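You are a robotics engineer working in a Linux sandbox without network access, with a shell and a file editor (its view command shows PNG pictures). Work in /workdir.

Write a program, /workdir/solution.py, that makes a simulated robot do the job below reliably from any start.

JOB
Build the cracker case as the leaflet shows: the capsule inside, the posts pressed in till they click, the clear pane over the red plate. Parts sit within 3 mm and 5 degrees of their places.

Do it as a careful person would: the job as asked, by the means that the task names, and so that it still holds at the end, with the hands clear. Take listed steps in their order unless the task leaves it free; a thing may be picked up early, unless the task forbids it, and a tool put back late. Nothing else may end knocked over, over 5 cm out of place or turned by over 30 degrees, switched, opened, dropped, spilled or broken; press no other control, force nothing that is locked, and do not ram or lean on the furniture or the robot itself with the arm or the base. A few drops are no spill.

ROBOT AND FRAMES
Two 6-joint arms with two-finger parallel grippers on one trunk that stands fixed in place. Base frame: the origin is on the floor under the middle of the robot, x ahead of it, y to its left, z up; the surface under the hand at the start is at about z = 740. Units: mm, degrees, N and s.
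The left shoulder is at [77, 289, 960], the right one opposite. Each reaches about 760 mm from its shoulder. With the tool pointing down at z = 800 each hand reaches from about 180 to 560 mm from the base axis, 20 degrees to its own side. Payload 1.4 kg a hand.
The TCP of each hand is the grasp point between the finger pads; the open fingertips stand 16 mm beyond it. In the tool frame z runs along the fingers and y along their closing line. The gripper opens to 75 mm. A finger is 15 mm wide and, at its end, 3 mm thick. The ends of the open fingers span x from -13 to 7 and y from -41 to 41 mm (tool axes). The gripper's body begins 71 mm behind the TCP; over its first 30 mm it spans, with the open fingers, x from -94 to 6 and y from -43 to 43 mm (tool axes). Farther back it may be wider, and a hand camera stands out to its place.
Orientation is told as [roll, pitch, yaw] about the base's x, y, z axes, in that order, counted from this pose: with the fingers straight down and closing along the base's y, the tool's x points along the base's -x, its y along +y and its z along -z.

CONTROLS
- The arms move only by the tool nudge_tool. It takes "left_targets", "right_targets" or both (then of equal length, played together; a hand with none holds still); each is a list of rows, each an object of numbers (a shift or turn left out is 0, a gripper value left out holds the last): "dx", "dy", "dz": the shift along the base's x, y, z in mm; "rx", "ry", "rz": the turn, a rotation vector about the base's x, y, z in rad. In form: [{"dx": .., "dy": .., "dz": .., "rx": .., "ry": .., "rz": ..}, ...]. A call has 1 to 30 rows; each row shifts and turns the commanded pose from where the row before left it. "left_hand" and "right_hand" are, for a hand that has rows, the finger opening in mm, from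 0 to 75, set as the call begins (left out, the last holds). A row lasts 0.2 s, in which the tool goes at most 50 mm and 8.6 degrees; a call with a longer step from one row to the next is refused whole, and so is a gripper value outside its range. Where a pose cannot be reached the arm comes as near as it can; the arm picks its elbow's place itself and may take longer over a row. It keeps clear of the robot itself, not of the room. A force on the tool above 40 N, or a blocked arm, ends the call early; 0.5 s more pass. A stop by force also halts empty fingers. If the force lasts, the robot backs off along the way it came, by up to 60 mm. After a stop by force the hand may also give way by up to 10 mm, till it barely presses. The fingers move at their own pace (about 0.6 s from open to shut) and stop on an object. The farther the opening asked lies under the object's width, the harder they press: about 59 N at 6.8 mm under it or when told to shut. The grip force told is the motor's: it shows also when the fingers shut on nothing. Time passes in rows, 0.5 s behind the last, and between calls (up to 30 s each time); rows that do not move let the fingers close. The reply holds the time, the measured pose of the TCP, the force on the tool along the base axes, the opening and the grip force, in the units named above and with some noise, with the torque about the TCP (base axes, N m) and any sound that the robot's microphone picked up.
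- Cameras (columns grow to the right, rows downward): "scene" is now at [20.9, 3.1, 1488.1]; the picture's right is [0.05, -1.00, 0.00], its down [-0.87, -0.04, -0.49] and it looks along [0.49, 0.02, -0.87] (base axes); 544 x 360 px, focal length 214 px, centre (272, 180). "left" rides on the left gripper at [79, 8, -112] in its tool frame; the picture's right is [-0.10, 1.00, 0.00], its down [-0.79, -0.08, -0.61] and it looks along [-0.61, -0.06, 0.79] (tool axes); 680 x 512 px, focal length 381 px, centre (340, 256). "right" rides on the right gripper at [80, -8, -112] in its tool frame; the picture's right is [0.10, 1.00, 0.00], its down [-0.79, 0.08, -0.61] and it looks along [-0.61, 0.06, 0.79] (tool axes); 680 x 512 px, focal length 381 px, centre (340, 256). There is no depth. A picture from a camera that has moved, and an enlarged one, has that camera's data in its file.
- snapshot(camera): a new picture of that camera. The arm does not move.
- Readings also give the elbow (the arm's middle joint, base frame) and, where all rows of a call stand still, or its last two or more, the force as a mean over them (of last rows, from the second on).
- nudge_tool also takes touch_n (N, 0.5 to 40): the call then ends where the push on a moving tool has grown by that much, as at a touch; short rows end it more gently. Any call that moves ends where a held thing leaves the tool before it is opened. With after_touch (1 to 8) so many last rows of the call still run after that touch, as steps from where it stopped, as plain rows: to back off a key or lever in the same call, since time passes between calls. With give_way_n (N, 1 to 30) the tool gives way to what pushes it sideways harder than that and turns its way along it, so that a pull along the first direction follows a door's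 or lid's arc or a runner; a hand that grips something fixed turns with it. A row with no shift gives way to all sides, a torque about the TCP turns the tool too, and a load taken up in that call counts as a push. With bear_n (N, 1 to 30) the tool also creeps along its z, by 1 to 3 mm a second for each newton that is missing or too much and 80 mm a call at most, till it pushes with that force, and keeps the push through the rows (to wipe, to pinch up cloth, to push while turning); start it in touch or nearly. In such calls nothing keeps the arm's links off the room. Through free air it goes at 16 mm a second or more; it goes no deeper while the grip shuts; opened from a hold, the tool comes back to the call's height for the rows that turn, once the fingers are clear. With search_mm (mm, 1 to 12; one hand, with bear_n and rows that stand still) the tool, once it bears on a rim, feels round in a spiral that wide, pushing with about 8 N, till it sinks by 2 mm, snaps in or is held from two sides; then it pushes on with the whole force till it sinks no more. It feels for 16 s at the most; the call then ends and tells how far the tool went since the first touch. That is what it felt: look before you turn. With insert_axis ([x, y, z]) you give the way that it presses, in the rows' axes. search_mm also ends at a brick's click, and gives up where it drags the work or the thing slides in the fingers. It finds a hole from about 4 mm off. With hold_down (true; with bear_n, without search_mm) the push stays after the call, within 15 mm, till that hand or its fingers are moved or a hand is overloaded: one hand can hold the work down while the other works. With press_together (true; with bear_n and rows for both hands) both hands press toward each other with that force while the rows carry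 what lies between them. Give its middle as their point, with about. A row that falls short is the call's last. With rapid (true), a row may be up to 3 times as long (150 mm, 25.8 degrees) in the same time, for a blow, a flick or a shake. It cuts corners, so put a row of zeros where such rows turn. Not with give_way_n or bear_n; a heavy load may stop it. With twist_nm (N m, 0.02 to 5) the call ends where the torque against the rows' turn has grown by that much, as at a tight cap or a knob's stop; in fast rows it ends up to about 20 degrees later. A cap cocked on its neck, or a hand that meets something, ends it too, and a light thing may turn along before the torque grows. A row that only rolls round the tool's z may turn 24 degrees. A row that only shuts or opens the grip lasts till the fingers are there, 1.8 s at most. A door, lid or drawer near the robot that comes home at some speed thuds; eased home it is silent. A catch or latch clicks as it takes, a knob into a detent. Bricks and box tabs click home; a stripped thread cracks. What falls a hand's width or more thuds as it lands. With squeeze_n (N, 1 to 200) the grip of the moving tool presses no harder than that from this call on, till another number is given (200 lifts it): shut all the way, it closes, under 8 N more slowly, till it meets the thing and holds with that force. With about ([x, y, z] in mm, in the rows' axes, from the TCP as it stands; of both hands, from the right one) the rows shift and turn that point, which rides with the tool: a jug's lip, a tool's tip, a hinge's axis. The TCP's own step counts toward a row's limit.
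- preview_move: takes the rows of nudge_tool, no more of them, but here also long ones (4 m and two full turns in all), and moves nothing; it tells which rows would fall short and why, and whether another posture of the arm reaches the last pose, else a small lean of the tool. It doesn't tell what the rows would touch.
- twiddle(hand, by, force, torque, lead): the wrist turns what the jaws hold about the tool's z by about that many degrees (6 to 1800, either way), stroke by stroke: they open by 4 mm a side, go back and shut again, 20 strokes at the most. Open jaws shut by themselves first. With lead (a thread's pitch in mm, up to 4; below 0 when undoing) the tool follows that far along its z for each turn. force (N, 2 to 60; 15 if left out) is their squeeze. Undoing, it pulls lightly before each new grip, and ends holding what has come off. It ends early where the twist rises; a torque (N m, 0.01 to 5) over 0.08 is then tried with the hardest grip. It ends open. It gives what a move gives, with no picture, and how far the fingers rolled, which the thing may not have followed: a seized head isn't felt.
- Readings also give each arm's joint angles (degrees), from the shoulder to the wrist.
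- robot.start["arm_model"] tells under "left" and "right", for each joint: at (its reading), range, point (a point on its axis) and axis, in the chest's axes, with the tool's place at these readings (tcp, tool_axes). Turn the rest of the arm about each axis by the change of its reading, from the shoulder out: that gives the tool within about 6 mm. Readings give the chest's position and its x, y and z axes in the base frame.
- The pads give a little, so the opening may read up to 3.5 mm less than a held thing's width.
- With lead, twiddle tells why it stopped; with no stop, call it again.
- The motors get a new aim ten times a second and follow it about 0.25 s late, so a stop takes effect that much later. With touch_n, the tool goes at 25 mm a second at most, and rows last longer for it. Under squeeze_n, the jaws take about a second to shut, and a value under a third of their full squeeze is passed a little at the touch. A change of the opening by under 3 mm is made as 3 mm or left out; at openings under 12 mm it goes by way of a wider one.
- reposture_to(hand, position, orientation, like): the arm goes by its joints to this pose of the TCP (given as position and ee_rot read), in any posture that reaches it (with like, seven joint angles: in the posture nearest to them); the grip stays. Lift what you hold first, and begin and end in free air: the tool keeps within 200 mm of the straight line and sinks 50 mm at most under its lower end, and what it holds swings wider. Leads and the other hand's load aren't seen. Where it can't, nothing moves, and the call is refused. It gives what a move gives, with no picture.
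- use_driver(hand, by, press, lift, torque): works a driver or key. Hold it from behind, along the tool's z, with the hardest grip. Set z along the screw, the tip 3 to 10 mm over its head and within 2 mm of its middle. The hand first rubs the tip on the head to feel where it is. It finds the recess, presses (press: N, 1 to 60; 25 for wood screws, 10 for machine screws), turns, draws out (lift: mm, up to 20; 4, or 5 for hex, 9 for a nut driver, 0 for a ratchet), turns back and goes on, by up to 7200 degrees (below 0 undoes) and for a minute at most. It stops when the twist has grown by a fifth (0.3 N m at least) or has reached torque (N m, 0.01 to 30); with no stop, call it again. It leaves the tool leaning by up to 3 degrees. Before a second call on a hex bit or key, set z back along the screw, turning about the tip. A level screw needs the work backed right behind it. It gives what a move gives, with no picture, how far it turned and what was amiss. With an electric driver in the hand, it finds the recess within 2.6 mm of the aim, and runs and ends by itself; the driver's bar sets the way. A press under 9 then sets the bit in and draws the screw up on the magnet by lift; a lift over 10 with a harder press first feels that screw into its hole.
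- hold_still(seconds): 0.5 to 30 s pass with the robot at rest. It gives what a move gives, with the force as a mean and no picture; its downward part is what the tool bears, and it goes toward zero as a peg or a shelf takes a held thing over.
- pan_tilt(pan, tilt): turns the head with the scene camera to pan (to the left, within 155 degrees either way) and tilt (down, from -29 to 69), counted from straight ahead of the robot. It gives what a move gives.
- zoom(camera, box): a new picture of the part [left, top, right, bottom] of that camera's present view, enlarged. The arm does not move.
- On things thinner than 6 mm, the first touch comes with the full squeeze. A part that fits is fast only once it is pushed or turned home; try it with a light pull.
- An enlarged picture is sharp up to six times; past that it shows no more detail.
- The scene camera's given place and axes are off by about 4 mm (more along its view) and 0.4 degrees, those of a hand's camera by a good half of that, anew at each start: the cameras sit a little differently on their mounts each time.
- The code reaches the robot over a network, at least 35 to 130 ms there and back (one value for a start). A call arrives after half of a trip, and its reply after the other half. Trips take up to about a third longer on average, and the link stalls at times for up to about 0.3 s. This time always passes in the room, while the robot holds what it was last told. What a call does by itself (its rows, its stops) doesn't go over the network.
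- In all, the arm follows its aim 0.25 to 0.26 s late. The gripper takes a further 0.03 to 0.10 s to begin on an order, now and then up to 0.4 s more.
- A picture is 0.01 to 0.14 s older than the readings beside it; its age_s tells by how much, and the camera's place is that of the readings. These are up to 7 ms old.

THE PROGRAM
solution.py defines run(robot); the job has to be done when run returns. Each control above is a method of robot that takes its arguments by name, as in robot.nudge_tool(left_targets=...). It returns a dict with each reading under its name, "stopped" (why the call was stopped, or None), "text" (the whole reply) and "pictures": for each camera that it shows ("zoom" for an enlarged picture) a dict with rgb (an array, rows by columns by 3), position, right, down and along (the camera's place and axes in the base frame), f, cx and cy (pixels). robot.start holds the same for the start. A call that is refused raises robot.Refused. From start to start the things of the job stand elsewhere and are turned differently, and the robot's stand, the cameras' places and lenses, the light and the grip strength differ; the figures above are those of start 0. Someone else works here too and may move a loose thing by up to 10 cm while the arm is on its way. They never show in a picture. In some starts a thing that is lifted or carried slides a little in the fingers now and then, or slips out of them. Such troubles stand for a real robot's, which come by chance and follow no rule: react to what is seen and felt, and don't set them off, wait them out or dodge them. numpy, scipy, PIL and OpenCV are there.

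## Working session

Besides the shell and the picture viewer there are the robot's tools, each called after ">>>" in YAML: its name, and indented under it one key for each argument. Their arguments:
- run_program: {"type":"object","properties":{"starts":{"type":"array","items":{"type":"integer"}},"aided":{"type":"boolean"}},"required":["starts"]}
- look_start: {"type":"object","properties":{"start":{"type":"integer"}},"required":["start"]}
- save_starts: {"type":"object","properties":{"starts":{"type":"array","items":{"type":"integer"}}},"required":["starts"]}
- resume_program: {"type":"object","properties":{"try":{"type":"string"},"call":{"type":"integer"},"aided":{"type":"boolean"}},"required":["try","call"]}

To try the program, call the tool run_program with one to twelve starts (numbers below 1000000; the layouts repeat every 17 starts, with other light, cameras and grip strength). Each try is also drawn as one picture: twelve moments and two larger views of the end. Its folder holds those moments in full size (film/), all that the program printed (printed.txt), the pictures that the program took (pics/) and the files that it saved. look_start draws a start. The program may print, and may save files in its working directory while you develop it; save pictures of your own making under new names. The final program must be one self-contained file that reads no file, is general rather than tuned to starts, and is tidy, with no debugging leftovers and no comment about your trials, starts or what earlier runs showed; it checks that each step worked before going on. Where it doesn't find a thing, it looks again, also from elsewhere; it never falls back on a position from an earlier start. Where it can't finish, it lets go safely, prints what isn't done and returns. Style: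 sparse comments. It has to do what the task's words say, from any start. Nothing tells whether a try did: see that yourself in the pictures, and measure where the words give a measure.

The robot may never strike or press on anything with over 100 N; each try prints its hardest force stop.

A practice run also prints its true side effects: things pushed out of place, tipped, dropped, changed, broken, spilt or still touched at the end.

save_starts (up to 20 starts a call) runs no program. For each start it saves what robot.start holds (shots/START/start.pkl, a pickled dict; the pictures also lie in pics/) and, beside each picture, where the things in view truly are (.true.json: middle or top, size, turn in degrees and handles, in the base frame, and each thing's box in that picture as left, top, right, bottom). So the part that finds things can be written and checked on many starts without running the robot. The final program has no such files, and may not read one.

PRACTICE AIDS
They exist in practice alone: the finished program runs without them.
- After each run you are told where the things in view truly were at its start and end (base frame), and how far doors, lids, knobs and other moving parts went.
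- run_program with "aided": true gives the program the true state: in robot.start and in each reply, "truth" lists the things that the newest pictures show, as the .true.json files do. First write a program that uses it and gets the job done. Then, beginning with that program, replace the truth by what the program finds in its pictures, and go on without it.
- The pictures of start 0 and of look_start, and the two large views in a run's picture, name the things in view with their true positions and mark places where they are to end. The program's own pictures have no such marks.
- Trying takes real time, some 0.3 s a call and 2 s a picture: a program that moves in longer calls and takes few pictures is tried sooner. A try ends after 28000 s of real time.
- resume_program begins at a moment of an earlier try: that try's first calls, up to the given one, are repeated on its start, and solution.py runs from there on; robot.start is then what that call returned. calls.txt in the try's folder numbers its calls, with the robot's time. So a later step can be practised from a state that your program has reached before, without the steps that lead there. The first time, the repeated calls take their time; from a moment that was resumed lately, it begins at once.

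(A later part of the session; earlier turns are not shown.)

```bash
cd /workdir && ls && wc -l src/*.py && cat mk.sh sm.sh lg.sh ed.py
```

```text
__pycache__
chk.py
dbg.py
ed.py
ex.py
full.py
kin0.py
kinmod.py
lg.sh
mk.sh
mont.py
montage.py
off.py
pics
pl.py
rect.py
runs
shots
sm.sh
solution.py
src
src_019
src_024
start0
sw.pkl
t.py
t2.py
tb.py
tb2.py
truth.py
tw.py
   244 src/a_geometry.py
   278 src/b_vision.py
   270 src/c_arm.py
    99 src/d_find.py
    45 src/dev0.py
   243 src/e_plan.py
   281 src/f_bench.py
   412 src/g_job.py
    39 src/kin.py
    94 src/z_dev.py
  2005 total
#!/bin/sh
cd /workdir; cat src/[a-h]_*.py src/z_dev.py ${1:-ex.py} > solution.py; python3 -m py_compile solution.py && (python3 -m pyflakes solution.py 2>/dev/null | head)
#!/bin/sh
# summary of unusual events in runs
for d in "$@"; do echo "== $d"; grep -h "FAILED\|RESYNC\|HELD\|LOST\|  \* \|WEAK" $d/log.txt | cut -c1-190; grep -h "placed the top\|placed the lid" $d/log.txt | cut -c1-70 | tr '\n' ' '; echo "line_ups $(grep -c line_up $d/log.txt) entered $(grep -c entered $d/log.txt) ends $(grep -c ends $d/log.txt) press $(grep -c press $d/log.txt)"; done
#!/bin/sh
awk -F'[][]' -v a=$2 -v b=$3 '$2>=a && $2<=b' runs/*$1/log.txt | grep -v "locate" | cut -c1-${4:-150}
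def sub(path, old, new, count=1):
    path='/workdir/src/'+path
    s=open(path).read(); assert old in s, (path, old); open(path,'w').write(s.replace(old,new,count))
def cut(path, start, end, new):
    path='/workdir/src/'+path
    s=open(path).read(); i=s.index(start); j=s.index(end,i+1) if end else len(s); open(path,'w').write(s[:i]+new+s[j:])
```

```bash
cd /workdir && cat src/a_geometry.py src/b_vision.py
```

```text
"""Builds the cracker case: capsule, posts, panes, top frame, lid.

Models of the parts are fitted to the edges in the pictures of all three cameras. The fits place the
parts, and they teach each arm how far it truly is from its readings. Lengths in mm, angles in degrees.
"""
import functools
import itertools

import cv2
import numpy as np
from scipy.linalg import block_diag
from scipy.spatial import ConvexHull
from scipy.spatial.distance import cdist
from scipy.spatial.transform import Rotation

TABLE = 740.0
PLINTH_HEIGHT = 24.0
SOCKET = 70.0
POST_HEIGHT = 130.0
TENON = 14.0
PANE = 128.0
SKIRT = 11.5
PLUG = 7.0
DOWN = np.diag([-1.0, 1.0, -1.0, 1.0])


class Failed(Exception):
    """A step did not work."""


class Stopped(Failed):
    """The robot ended a move early."""


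# ---------------------------------------------------------------- poses

def shift(x=0.0, y=0.0, z=0.0):
    T = np.zeros(np.broadcast(x, y, z).shape + (4, 4)) + np.eye(4)
    T[..., 0, 3], T[..., 1, 3], T[..., 2, 3] = x, y, z
    return T


def turn(axis, degrees):
    i, j = {'x': (1, 2), 'y': (2, 0), 'z': (0, 1)}[axis]
    T = np.zeros(np.shape(degrees) + (4, 4)) + np.eye(4)
    T[..., i, i] = T[..., j, j] = np.cos(np.radians(degrees))
    T[..., j, i] = np.sin(np.radians(degrees))
    T[..., i, j] = -T[..., j, i]
    return T


def flat(x, y, z, yaw):
    return shift(x, y, z) @ turn('z', yaw)


def raised(pose, height):
    return shift(z=height) @ pose


def pointing(yaw, tilt=0.0):
    """The tool pointing down, its fingers swung forward by tilt, then turned by yaw."""
    return turn('z', yaw) @ turn('y', -tilt) @ DOWN


def yaw_of(T):
    return float(np.degrees(np.arctan2(T[1, 0], T[0, 0])))


def lean_of(T):
    return float(np.degrees(np.arccos(np.clip(T[2, 2], -1, 1))))


def wrap(angle, period=360.0):
    return (angle + period / 2) % period - period / 2


def inv(T):
    return np.linalg.inv(T)


def apply(T, points):
    points = np.asarray(points, float)
    if T.ndim == 2:
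        return points @ T[:3, :3].T + T[:3, 3]
    return points @ np.swapaxes(T[..., :3, :3], -1, -2) + T[..., None, :3, 3]


def exp6(d):
    T = shift(*d[:3])
    T[:3, :3] = Rotation.from_rotvec(d[3:], degrees=True).as_matrix()
    return T


def log6(T):
    return np.r_[T[:3, 3], Rotation.from_matrix(T[:3, :3]).as_rotvec(degrees=True)]


def apart(A, B):
    d = log6(inv(A) @ B)
    return np.linalg.norm(d[:3]), np.linalg.norm(d[3:])


def between(A, B, count):
    """Poses on the straight way from A to B, B being the last."""
    d = log6(inv(A) @ B)
    return np.array([A @ exp6(d * (k + 1) / count) for k in range(count)])


def grid(*axes):
    return [a.ravel().astype(float) for a in np.meshgrid(*axes, indexing='ij')]


# ---------------------------------------------------------------- shapes

# Shades against the table's: logarithms of brightness, of red over green and of blue over green.
COLOURS = dict(wood=(0, 0, 0), plinth=(-0.04, 0.11, 0), hole=(-0.55, 0.03, 0.1), red=(-0.09, 0.8, 0.16),
               blue=(-0.1, -0.5, 0.57), orange=(0.06, 0.3, -0.33), white=(0.22, -0.16, 0.21),
               metal=(-0.1, -0.03, 0.05), holder=(-0.07, 0, -0.05), black=(-0.27, -0.12, 0.23),
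               glass=(0.05, -0.1, 0.1), robot=(-0.3, -0.15, 0.25))
SPREADS = dict(wood=(0.16, 0.055, 0.1), plinth=(0.2, 0.06, 0.1), red=(0.35, 0.33, 0.3), blue=(0.4, 0.27, 0.25),
               orange=(0.25, 0.15, 0.27), white=(0.2, 0.085, 0.11))
PAINT = {name: i for i, name in enumerate(COLOURS)}


class Shape:
    """Convex solids, each given as (corners, paint) or (corners, paint, paint of the top).

    bounds are boxes that hold the solids. marks are (points, paint, weight): where that paint shows,
    or with a weight below zero, where it doesn't.
    """

    def __init__(self, solids, bounds=None, marks=()):
        self.marks = marks
        self.bounds = np.array([(c.min(0), c.max(0)) for c in bounds or [solid[0] for solid in solids]])
        planes, paints, owner, edges = [], [], [], []
        for k, (corners, paint, *top) in enumerate(solids):
            hull = ConvexHull(corners).equations
            hull = hull[np.unique(np.round(hull, 3) + 0.0, axis=0, return_index=True)[1]]
            on = (np.abs(corners @ hull[:, :3].T + hull[:, 3]) < 0.01).astype(int)
            edges += [corners[pair] for pair in np.argwhere(np.triu(on @ on.T >= 2, 1))]
            planes += list(hull)
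            paints += [PAINT[top[0] if top and plane[2] > 0.9 else paint] for plane in hull]
            owner += [k] * len(hull)
        self.planes, self.paints, self.owner, self.edges = map(np.array, (planes, paints, owner, edges))
        self.starts = np.flatnonzero(np.diff(self.owner, prepend=-1))
        self.corners = np.vstack([solid[0] for solid in solids])
        self.middle = (self.corners.min(0) + self.corners.max(0)) / 2
        self.radius = np.linalg.norm(self.corners - self.middle, axis=1).max()

    def hit(self, origin, rays):
        """Depth of the first hit of each ray, and the plane that it hits."""
        slope = rays @ self.planes[:, :3].T
        slope[np.abs(slope) < 1e-9] = 1e-9
        t = -(self.planes[:, :3] @ origin + self.planes[:, 3]) / slope
        entering = np.where(slope < 0, t, -np.inf)
        near = np.maximum.reduceat(entering, self.starts, axis=1)
        far = np.minimum.reduceat(np.where(slope > 0, t, np.inf), self.starts, axis=1)
        near[(near > far) | (near < 20)] = np.inf
        first = near.argmin(1)
        return near.min(1), np.where(self.owner == first[:, None], entering, -np.inf).argmax(1)


def box(x, y, z):
    spans = [s if isinstance(s, tuple) else (-s, s) for s in (x, y, z)]
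    return np.array(list(itertools.product(*spans)), float)


def drum(radius, z, sides=32):
    a = np.arange(sides) * 2 * np.pi / sides
    return np.array([(radius * np.cos(t), radius * np.sin(t), h) for t in a for h in z])


def around(corners, count=4):
    return [apply(turn('z', k * 360 / count), corners) for k in range(count)]


def ring(inner, outer, z, count=24):
    c, s = np.cos(np.pi / count), np.sin(np.pi / count)
    return around(np.array([(r * c, r * s * k, h) for r in (inner, outer) for k in (-1, 1) for h in z]), count)


def square(half, z, count=4):
    return np.vstack(around(np.c_[np.full(count, half), np.linspace(-half, half, count, False), np.full(count, z)]))


def spots(x, y, z):
    return np.array(grid(x, y, z)).T


def painted(solids, *paints):
    return [(corners, *paints) for corners in solids]


@functools.cache
def hand_shape(opening, side):
    """Fingers, slide, barrel, wrist and camera of a gripper, in its tool frame."""
    solids = []
    for s in (-1, 1):
        def cut(z, back, thick):
            return [(x, s * (opening / 2 + y), z) for x in (back, 7) for y in (0, thick)]
        solids += [np.array(cut(16, -9, 3) + cut(-14, -37, 8)), np.array(cut(-14, -37, 8) + cut(-48, -70, 28))]
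    wide = max(52.0, opening / 2 + 28)
    solids += [box((-94, 8), wide, (-88, -48)), drum(31, (-150, -88), 8) - (44, 0, 0),
               box((-15, 85), (8 * side - 6, 8 * side + 6), (-130, -116)),
               box((70, 102), (8 * side - 14, 8 * side + 14), (-137, -105))]
    return Shape(painted(solids, 'robot'))


UPPER_ARM = Shape([(box(45, 45, (0, 300)), 'robot')])
FOREARM = Shape([(box((-30, 280), 45, (15, 105)), 'robot')])

# The plinth's frame lies on its top face, with the red plate toward -y; a post's at its shoulder;
# a pane's in the middle of its lower edge; the others' in the middle of their undersides.
PLINTH = Shape([(box(90, 90, (-PLINTH_HEIGHT, 0)), 'plinth'), (box(52, (-92, -78), (-PLINTH_HEIGHT + 1, 0.3)), 'red')]
               + painted(around(box(6.6, 6.6, (-1, 0.05)) + (SOCKET, SOCKET, 0)), 'hole')
               + painted(ring(21.2, 25.2, (3, 7)), 'white'),
               [box(90, (-92, 90), (-PLINTH_HEIGHT, 0)), box(22, 22, (0, 7))],
               [(np.vstack([square(83, 0, 5), square(45, 0, 2)]), 'plinth', 1), (square(100, 0, 5), 'plinth', -1),
                (drum(23.2, [7], 12), 'white', 0.7), (drum(32, [7], 12), 'white', -0.7),
                (spots(range(-40, 41, 20), -85, 0), 'red', 0.7), (spots(range(-40, 41, 20), -70, 0), 'red', -0.7)])
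POST = Shape(painted(around(box((2, 10), (2, 10), (0, POST_HEIGHT))) + [box(5, 5, (0, POST_HEIGHT))], 'metal', 'white')
             + [(np.vstack([box(6, 6, (2 - TENON, 0)), square(4, -TENON, 1)]), 'black')],
             [box(10, 10, (0, POST_HEIGHT)), box(6, 6, (-TENON, 0))],
             [(square(5, POST_HEIGHT, 1), 'white', 1), (square(17, POST_HEIGHT, 2), 'white', -1)])
BLUE_PANE = Shape([(box(PANE / 2, 1.5, (0, PANE)), 'blue')], None,
                  [(spots((-57, -20, 20, 57), 0, (95, 120)), 'blue', 1), (spots((-73, 73), 0, (120, 138)), 'blue', -0.7)])
CLEAR_PANE = Shape(painted([box(58, 1.7, (z, z + 6)) for z in (6, 116)] + [box((x, x + 6), 1.7, (6, 122)) for x in (-58, 52)], 'metal')
                   + [(box(PANE / 2, 1.5, (0, PANE)), 'glass')], [box(PANE / 2, 1.5, (0, PANE))],
                   [(spots((-50, -20, 20, 50), 0, 120), 'white', 1), (spots((-50, -20, 20, 50), 0, 120), 'blue', -1)])
CAPSULE = Shape([(drum(20, (0, 23)), 'white'), (drum(20.5, (23, 32)), 'orange')], [box(19, 19, (0, 32))],
                [(drum(17, [32], 8), 'orange', 1), (drum(31, [32], 8), 'orange', -1)])
FRAME = Shape(painted(around(box((50, 86), 86, (SKIRT, 20))) + around(box((83, 86), 86, (0, SKIRT))), 'blue'),
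              around(box((50, 86), 86, (0, 20))),
              [(np.vstack([square(57, 20), square(80, 20)]), 'blue', 1), (np.vstack([square(36, 20), square(100, 20)]), 'blue', -1)])
LID = Shape([(box(59, 59, (PLUG, 11)), 'red'), (np.vstack([box(48.5, 48.5, (2, PLUG)), square(46.5, 0, 1)]), 'red'),
             (np.vstack([drum(11, [11], 24), drum(13, [33], 24), drum(10, [37], 24)]), 'black')],
            [box(59, 59, (0, 11)), box(10, 10, (11, 37))], [(square(53, 11), 'red', 1), (square(68, 11), 'red', -1)])
POST_SLOTS = (-78, -26, 26, 78)
POST_HOLDER = Shape([(box(105, 28, (0, 22)), 'holder')] + [(box(6.6, 6.6, (21, 22.05)) + (x, 0, 0), 'hole') for x in POST_SLOTS],
                    [box(105, 28, (0, 22))])
PANE_SLOTS = (-67.5, -22.5, 22.5, 67.5)
PANE_HOLDER = Shape(painted([box(60, 90, (0, 10))] + [box(50, (y + a, y + b), (10, 34)) for y in PANE_SLOTS
                                                     for a, b in ((-10, -2), (2, 10))], 'holder'),
                    [box(60, 90, (0, 10)), box(50, 77.5, (10, 34))])


# ---------------------------------------------------------------- fitting models to pictures

FEATURES = np.array([[1 / 3, 1, 0], [1 / 3, -1, -1], [1 / 3, 0, 1]], np.float32) * np.float32([0.5, 1, 1])
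SHADES = np.array(list(COLOURS.values()))


class Node:
    """A pose relative to a parent, with its uncertainty along and about its own axes."""

    def __init__(self, T, sigma=0.0, parent=None, shape=None, name=''):
        self.parent, self.shape, self.name = parent, shape, name
        self.put(T, sigma)

    def put(self, T, sigma):
        self.T = T.copy()
        sigma = np.ravel(sigma).astype(float)
        self.cov = np.diag(np.repeat(sigma, 6 // len(sigma)) ** 2 + 1e-8)

    def loosen(self, sigma, frame=np.eye(4)):
        """Adds uncertainty along and about the axes of a frame that is given in the node's own."""
        sigma, R = np.ravel(sigma).astype(float), frame[:3, :3]
        root = np.block([[R, np.radians(np.cross(frame[:3, 3], R.T).T)], [0 * R, R]]) * np.repeat(sigma, 6 // len(sigma))
        self.cov = self.cov + root @ root.T

    def attach(self, parent, sigma):
        pose = self.pose
        self.parent = parent
        self.put(inv(parent.pose) @ pose if parent else pose, sigma)

    @property
    def pose(self):
        return self.parent.pose @ self.T if self.parent else self.T

    @property
    def at(self):
        return self.pose[:3, 3]

    def chain(self):
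        return [self] + (self.parent.chain() if self.parent else [])


class View:
    """A picture and the node of the camera that took it."""

    def __init__(self, picture, camera):
        self.rgb, self.camera, self.f = np.ascontiguousarray(picture['rgb'][:, :, :3]), camera, float(picture['f'])
        self.centre = np.array([picture['cx'], picture['cy']]) - 0.5
        self.size = np.array(self.rgb.shape[1::-1])

    def smooth(self):
        return cv2.GaussianBlur(self.rgb.astype(np.float32), (0, 0), 0.7)

    def shades(self):
        return np.log(self.smooth + 20) @ FEATURES

    def project(self, points):
        p = apply(inv(self.camera.pose), points)
        return p[..., :2] / np.maximum(p[..., 2:], 1.0) * self.f + self.centre

    def inside(self, pixels, margin=0):
        return ((pixels > margin) & (pixels < self.size - 1 - margin)).all(-1)

    def rays(self, pixels):
        d = (np.asarray(pixels, float) - self.centre) / self.f
        return np.concatenate([d, np.ones_like(d[..., :1])], -1) @ self.camera.pose[:3, :3].T

    def on_plane(self, pixels, z):
        rays = self.rays(pixels)
        return self.camera.at + rays * (z - self.camera.at[2]) / rays[..., 2:]

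    def cast(self, pixels, bodies):
        """Depth, paint and normal of what the model shows at these pixels."""
        rays, origin = self.rays(pixels), self.camera.at
        depth, paint, normal = np.full(len(rays), np.inf), np.zeros(len(rays), int), np.zeros((len(rays), 3))
        unit = rays / np.linalg.norm(rays, axis=1, keepdims=True)
        for body in bodies:
            T, shape = body.pose, body.shape
            to_middle = apply(T, shape.middle) - origin
            near = np.flatnonzero(to_middle @ to_middle - (unit @ to_middle) ** 2 < shape.radius ** 2)
            if len(near):
                t, plane = shape.hit(apply(inv(T), origin), rays[near] @ T[:3, :3])
                closer = t < depth[near]
                near, plane = near[closer], plane[closer]
                depth[near], paint[near] = t[closer], shape.paints[plane]
                normal[near] = shape.planes[plane, :3] @ T[:3, :3].T
        return depth, paint, normal


class Edges:
    """Points along the edges of one body that a view should show."""

    def __init__(self, view, body, scene, spacing=7.0):
        self.view, self.body = view, body
        T, edges = body.pose, body.shape.edges
        to_camera = inv(view.camera.pose) @ T
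        ends = apply(to_camera, edges)
        length = np.linalg.norm(np.diff(view.project(apply(T, edges)), axis=1)[:, 0], axis=1)
        count = np.where((ends[..., 2].max(1) > 25) & (length > 2), np.clip(length // spacing, 1, 120), 0).astype(int)
        edge = np.repeat(np.arange(len(edges)), count)
        along = (np.arange(len(edge)) - np.repeat(np.cumsum(count) - count, count) + 0.5) / count[edge]
        direction = edges[edge, 1] - edges[edge, 0]
        points = edges[edge, 0] + direction * along[:, None]
        depth = apply(to_camera, points)[:, 2]
        pixels = view.project(apply(T, points))
        keep = view.inside(pixels, 4) & (depth > 25)
        edge, direction, points, depth, pixels = (a[keep] for a in (edge, direction, points, depth, pixels))
        tangent = view.project(apply(T, points + direction * 0.01)) - pixels
        normal = tangent[:, ::-1] * (1, -1) / (np.linalg.norm(tangent, axis=1, keepdims=True) + 1e-12)
        rays = np.vstack([pixels + normal * k for k in (-0.05, 0.05, -1.8, 1.8)])
        d, paint, facing = (a.reshape(4, len(pixels), *a.shape[1:]) for a in view.cast(rays, scene))
        touches = np.abs(d[:2] - depth) < 1.0
        same = touches.all(0) & (paint[0] == paint[1]) & ((facing[0] * facing[1]).sum(1) > 0.9)
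        keep = touches.any(0) & (d[:2].min(0) > depth - 1.0) & ~same & (paint != PAINT['robot']).all(0)
        self.points, self.normal, self.pixels, self.depth, edge = (a[keep] for a in (points, normal, pixels, depth, edge))
        step = (SHADES[paint[1]] - SHADES[paint[0]])[keep]
        size = np.linalg.norm(step, axis=1)
        self.known = (size > 0.3) & ((paint[0] == paint[2]) & (paint[1] == paint[3]))[keep]
        self.step = step / np.maximum(size, 0.3)[:, None]
        self.full = np.where(self.known, np.clip(0.4 * size, 0.12, 0.3), 0.09)
        self.trust = np.where(self.known, 1.0, 0.4) / np.sqrt(np.maximum(np.bincount(edge)[edge] / 3, 1))

    def __len__(self):
        return len(self.points)

    def response(self, change):
        """How well changes of shade across the points (points, ..., 3) match the expected ones; 1 is good."""
        shape = (-1,) + (1,) * (change.ndim - 2)
        signed = (change * self.step.reshape(shape + (3,))).sum(-1)
        plain = np.sqrt((change * change).sum(-1))
        return np.where(self.known.reshape(shape), signed, plain) / self.full.reshape(shape)

    def search(self, reach):
        """Finds up to four edges in the picture within reach of each point."""
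        s = np.arange(-reach - 4, reach + 5, dtype=float)
        n = self.normal[:, None]
        grid = self.pixels[:, None] + n * s[:, None]
        profile = np.mean([cv2.remap(self.view.smooth, (grid + k * n[..., ::-1] * (1, -1)).astype(np.float32), None,
                                     cv2.INTER_LINEAR, borderMode=cv2.BORDER_REPLICATE) for k in (-2, -1, 0, 1, 2)], 0)
        shade = np.log(profile + 20) @ FEATURES
        r = self.response(shade[:, 2:] - shade[:, :-2]) * 1.6
        peak = np.where((r[:, 3:-3] >= r[:, 2:-4]) & (r[:, 3:-3] > r[:, 4:-2]), r[:, 3:-3], 0)
        best = np.argsort(-peak, axis=1)[:, :4]
        rows = np.arange(len(peak))[:, None]
        strength = peak[rows, best]
        self.strength = np.clip(strength - 0.3, 0, 1) * np.sqrt(np.maximum(strength, 0) / (strength[:, :1] + 1e-6))
        slope = np.linalg.norm(profile[:, 2:] - profile[:, :-2], axis=2)
        best = best + 3
        best += np.argmax([slope[rows, best + k] for k in (-1, 0, 1)], 0) - 1
        a, b, c = (slope[rows, best + k] for k in (-1, 0, 1))
        self.offset = s[1:-1][best] + np.clip((a - c) / np.minimum(2 * (a - 2 * b + c), -1e-6), -0.6, 0.6)

    def misfit(self):
        now = self.view.project(apply(self.body.pose, self.points))
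        return self.offset - ((now - self.pixels) * self.normal).sum(1)[:, None]

    def slack(self):
        return np.hypot(0.45, 0.12 * self.view.f / self.depth)

    def matched(self):
        near = np.abs(self.misfit()) < 2.5 * self.slack()[:, None]
        return np.minimum(2 * (self.strength * near).max(1), 1)

    def jacobian(self, nodes):
        """Pixels (points, 2) that the points move for each freedom of the nodes."""
        camera, world = self.view.camera.pose, apply(self.body.pose, self.points)
        p = apply(inv(camera), world)
        g = (camera[:3, :2].T - (p[:, :2] / p[:, 2:])[..., None] * camera[:3, 2]) * (self.view.f / p[:, 2])[:, None, None]
        J = np.zeros((len(p), 2, 6 * len(nodes)))
        moves, sees = self.body.chain(), self.view.camera.chain()
        for k, node in enumerate(nodes):
            sign = (node in moves) - (node in sees)
            if sign:
                T = node.pose
                J[..., 6 * k:6 * k + 3] = sign * g @ T[:3, :3]
                J[..., 6 * k + 3:6 * k + 6] = sign * np.radians(np.cross((world - T[:3, 3])[:, None], g) @ T[:3, :3])
        return J


def visible_edges(views, bodies, scene, spacing=7.0):
    return [e for e in (Edges(v, b, scene, spacing) for v in views for b in bodies) if len(e)]


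def scatter(views, bodies, scene, node, rng):
    """The step of a node, within its uncertainty, that brings the bodies' edges onto those of the pictures."""
    groups = visible_edges(views, bodies, scene, 14.0)
    if not groups:
        return np.zeros(6)
    root = np.linalg.cholesky(node.cov)
    slopes = [(e.jacobian([node]) @ root).astype(np.float32) for e in groups]
    motion = np.vstack(slopes).reshape(-1, 6)
    metric = motion.T @ motion / len(motion)
    total = sum(e.trust.sum() for e in groups)
    tries = np.vstack([np.zeros(6), rng.normal(size=(900, 6)) * 1.3])
    widest = np.clip(np.sqrt(np.trace(metric)) / 3, 2, 9)
    for blur in np.geomspace(widest, 1.2, 5):
        images = {view: cv2.GaussianBlur(view.shades, (0, 0), blur) for view in views}
        score = -0.003 * total * (tries ** 2).sum(1)
        for e, J in zip(groups, slopes):
            at = e.pixels[:, None].astype(np.float32) + (J @ tries.T.astype(np.float32)).transpose(0, 2, 1)
            across = (e.normal[:, None] * blur * 1.2).astype(np.float32)
            change = np.subtract(*(cv2.remap(images[e.view], at + k * across, None, cv2.INTER_LINEAR,
                                             borderMode=cv2.BORDER_REPLICATE) for k in (1, -1)))
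            r = np.clip(e.response(change) * 0.6, -0.5, 1)
            score += (e.trust * np.where(e.known, 1, 0.6 / blur ** 0.5)) @ r
        leaders = []
        for i in np.argsort(-score)[:200]:
            if len(leaders) < 8 and all((tries[i] - o) @ metric @ (tries[i] - o) > (0.5 * blur) ** 2 for o in leaders):
                leaders.append(tries[i])
        spread = np.linalg.cholesky(np.linalg.inv(metric / (0.45 * blur) ** 2 + np.eye(6) * 2))
        tries = np.vstack([leaders, np.repeat(leaders, 50, 0) + rng.normal(size=(50 * len(leaders), 6)) @ spread.T])
    return root @ tries[0]


def fit(views, bodies, scene, nodes, rough=(), reach=7):
    """Moves the nodes till the bodies' edges lie on those of the views, and narrows their uncertainty.

    rough lists (views, bodies, node) for nodes that have to be searched for first. Returns, for each
    body, the share of its edges that were found and how much edge there was to find.
    """
    priors = [node.T.copy() for node in nodes]
    belief = np.zeros((6 * len(nodes),) * 2)
    for k, node in enumerate(nodes):
        belief[6 * k:6 * k + 6, 6 * k:6 * k + 6] = np.linalg.inv(node.cov)
    rng = np.random.default_rng(0)
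    for some, guides, node in rough:
        node.T = node.T @ exp6(scatter(some, guides, scene, node, rng))
    groups, H = [], belief
    for widths in ((reach / 2, reach / 3, reach / 4), (reach / 4, reach / 7, 0, 0, 0)):
        groups = visible_edges(views, bodies, scene)
        for e in groups:
            e.search(int(max(4, 2.2 * widths[0])))
            e.slopes = np.einsum('ni,nij->nj', e.normal, e.jacobian(nodes))
        for width in widths:
            H = belief.copy()
            pull = -belief @ np.concatenate([log6(inv(T) @ node.T) for T, node in zip(priors, nodes)])
            for e in groups:
                r, sigma = e.misfit(), np.hypot(e.slack(), width)[:, None]
                w = e.strength * np.exp(-0.5 * (r / (1.3 * sigma)) ** 2)
                w *= e.trust[:, None] / (w.sum(1, keepdims=True) + 0.15) / sigma ** 2
                H += e.slopes.T @ (e.slopes * w.sum(1)[:, None])
                pull += e.slopes.T @ (w * r).sum(1)
            for node, step in zip(nodes, np.linalg.solve(H, pull).reshape(-1, 6)):
                node.T = node.T @ exp6(step)
    cov = np.linalg.inv(H)
    for k, node in enumerate(nodes):
        node.cov = cov[6 * k:6 * k + 6, 6 * k:6 * k + 6]
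    return Match(groups, nodes, cov)


class Match:
    """The outcome of a fit."""

    def __init__(self, groups, nodes, cov):
        self.groups, self.nodes, self.cov = groups, nodes, cov
        self.found = [e.matched() for e in groups]

    def tally(self, body=None, camera=None):
        pairs = [(e.trust, found) for e, found in zip(self.groups, self.found)
                 if (body is None or body in e.body.chain()) and camera in (None, e.view.camera)]
        return sum(t @ f for t, f in pairs), sum(t.sum() for t, _ in pairs)

    def share(self, body=None, camera=None):
        found, total = self.tally(body, camera)
        return found / (total + 1.0)

    def weakest(self, body):
        """The share of a body's edges that were found, in the level direction in which it is least."""
        ways = np.array([(1, 0), (0.7, 0.7), (0, 1), (-0.7, 0.7)]).T
        k, found, total = 6 * self.nodes.index(body), 0.0, 0.0
        for e, matched in zip(self.groups, self.found):
            if body in e.body.chain():
                weight = (e.slopes[:, k:k + 2] @ ways * (e.depth / e.view.f)[:, None]) ** 2 * e.trust[:, None]
                found, total = found + matched @ weight, total + weight.sum(0)
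        return float(np.min((found + 0.25) / (total + 0.5)))
```

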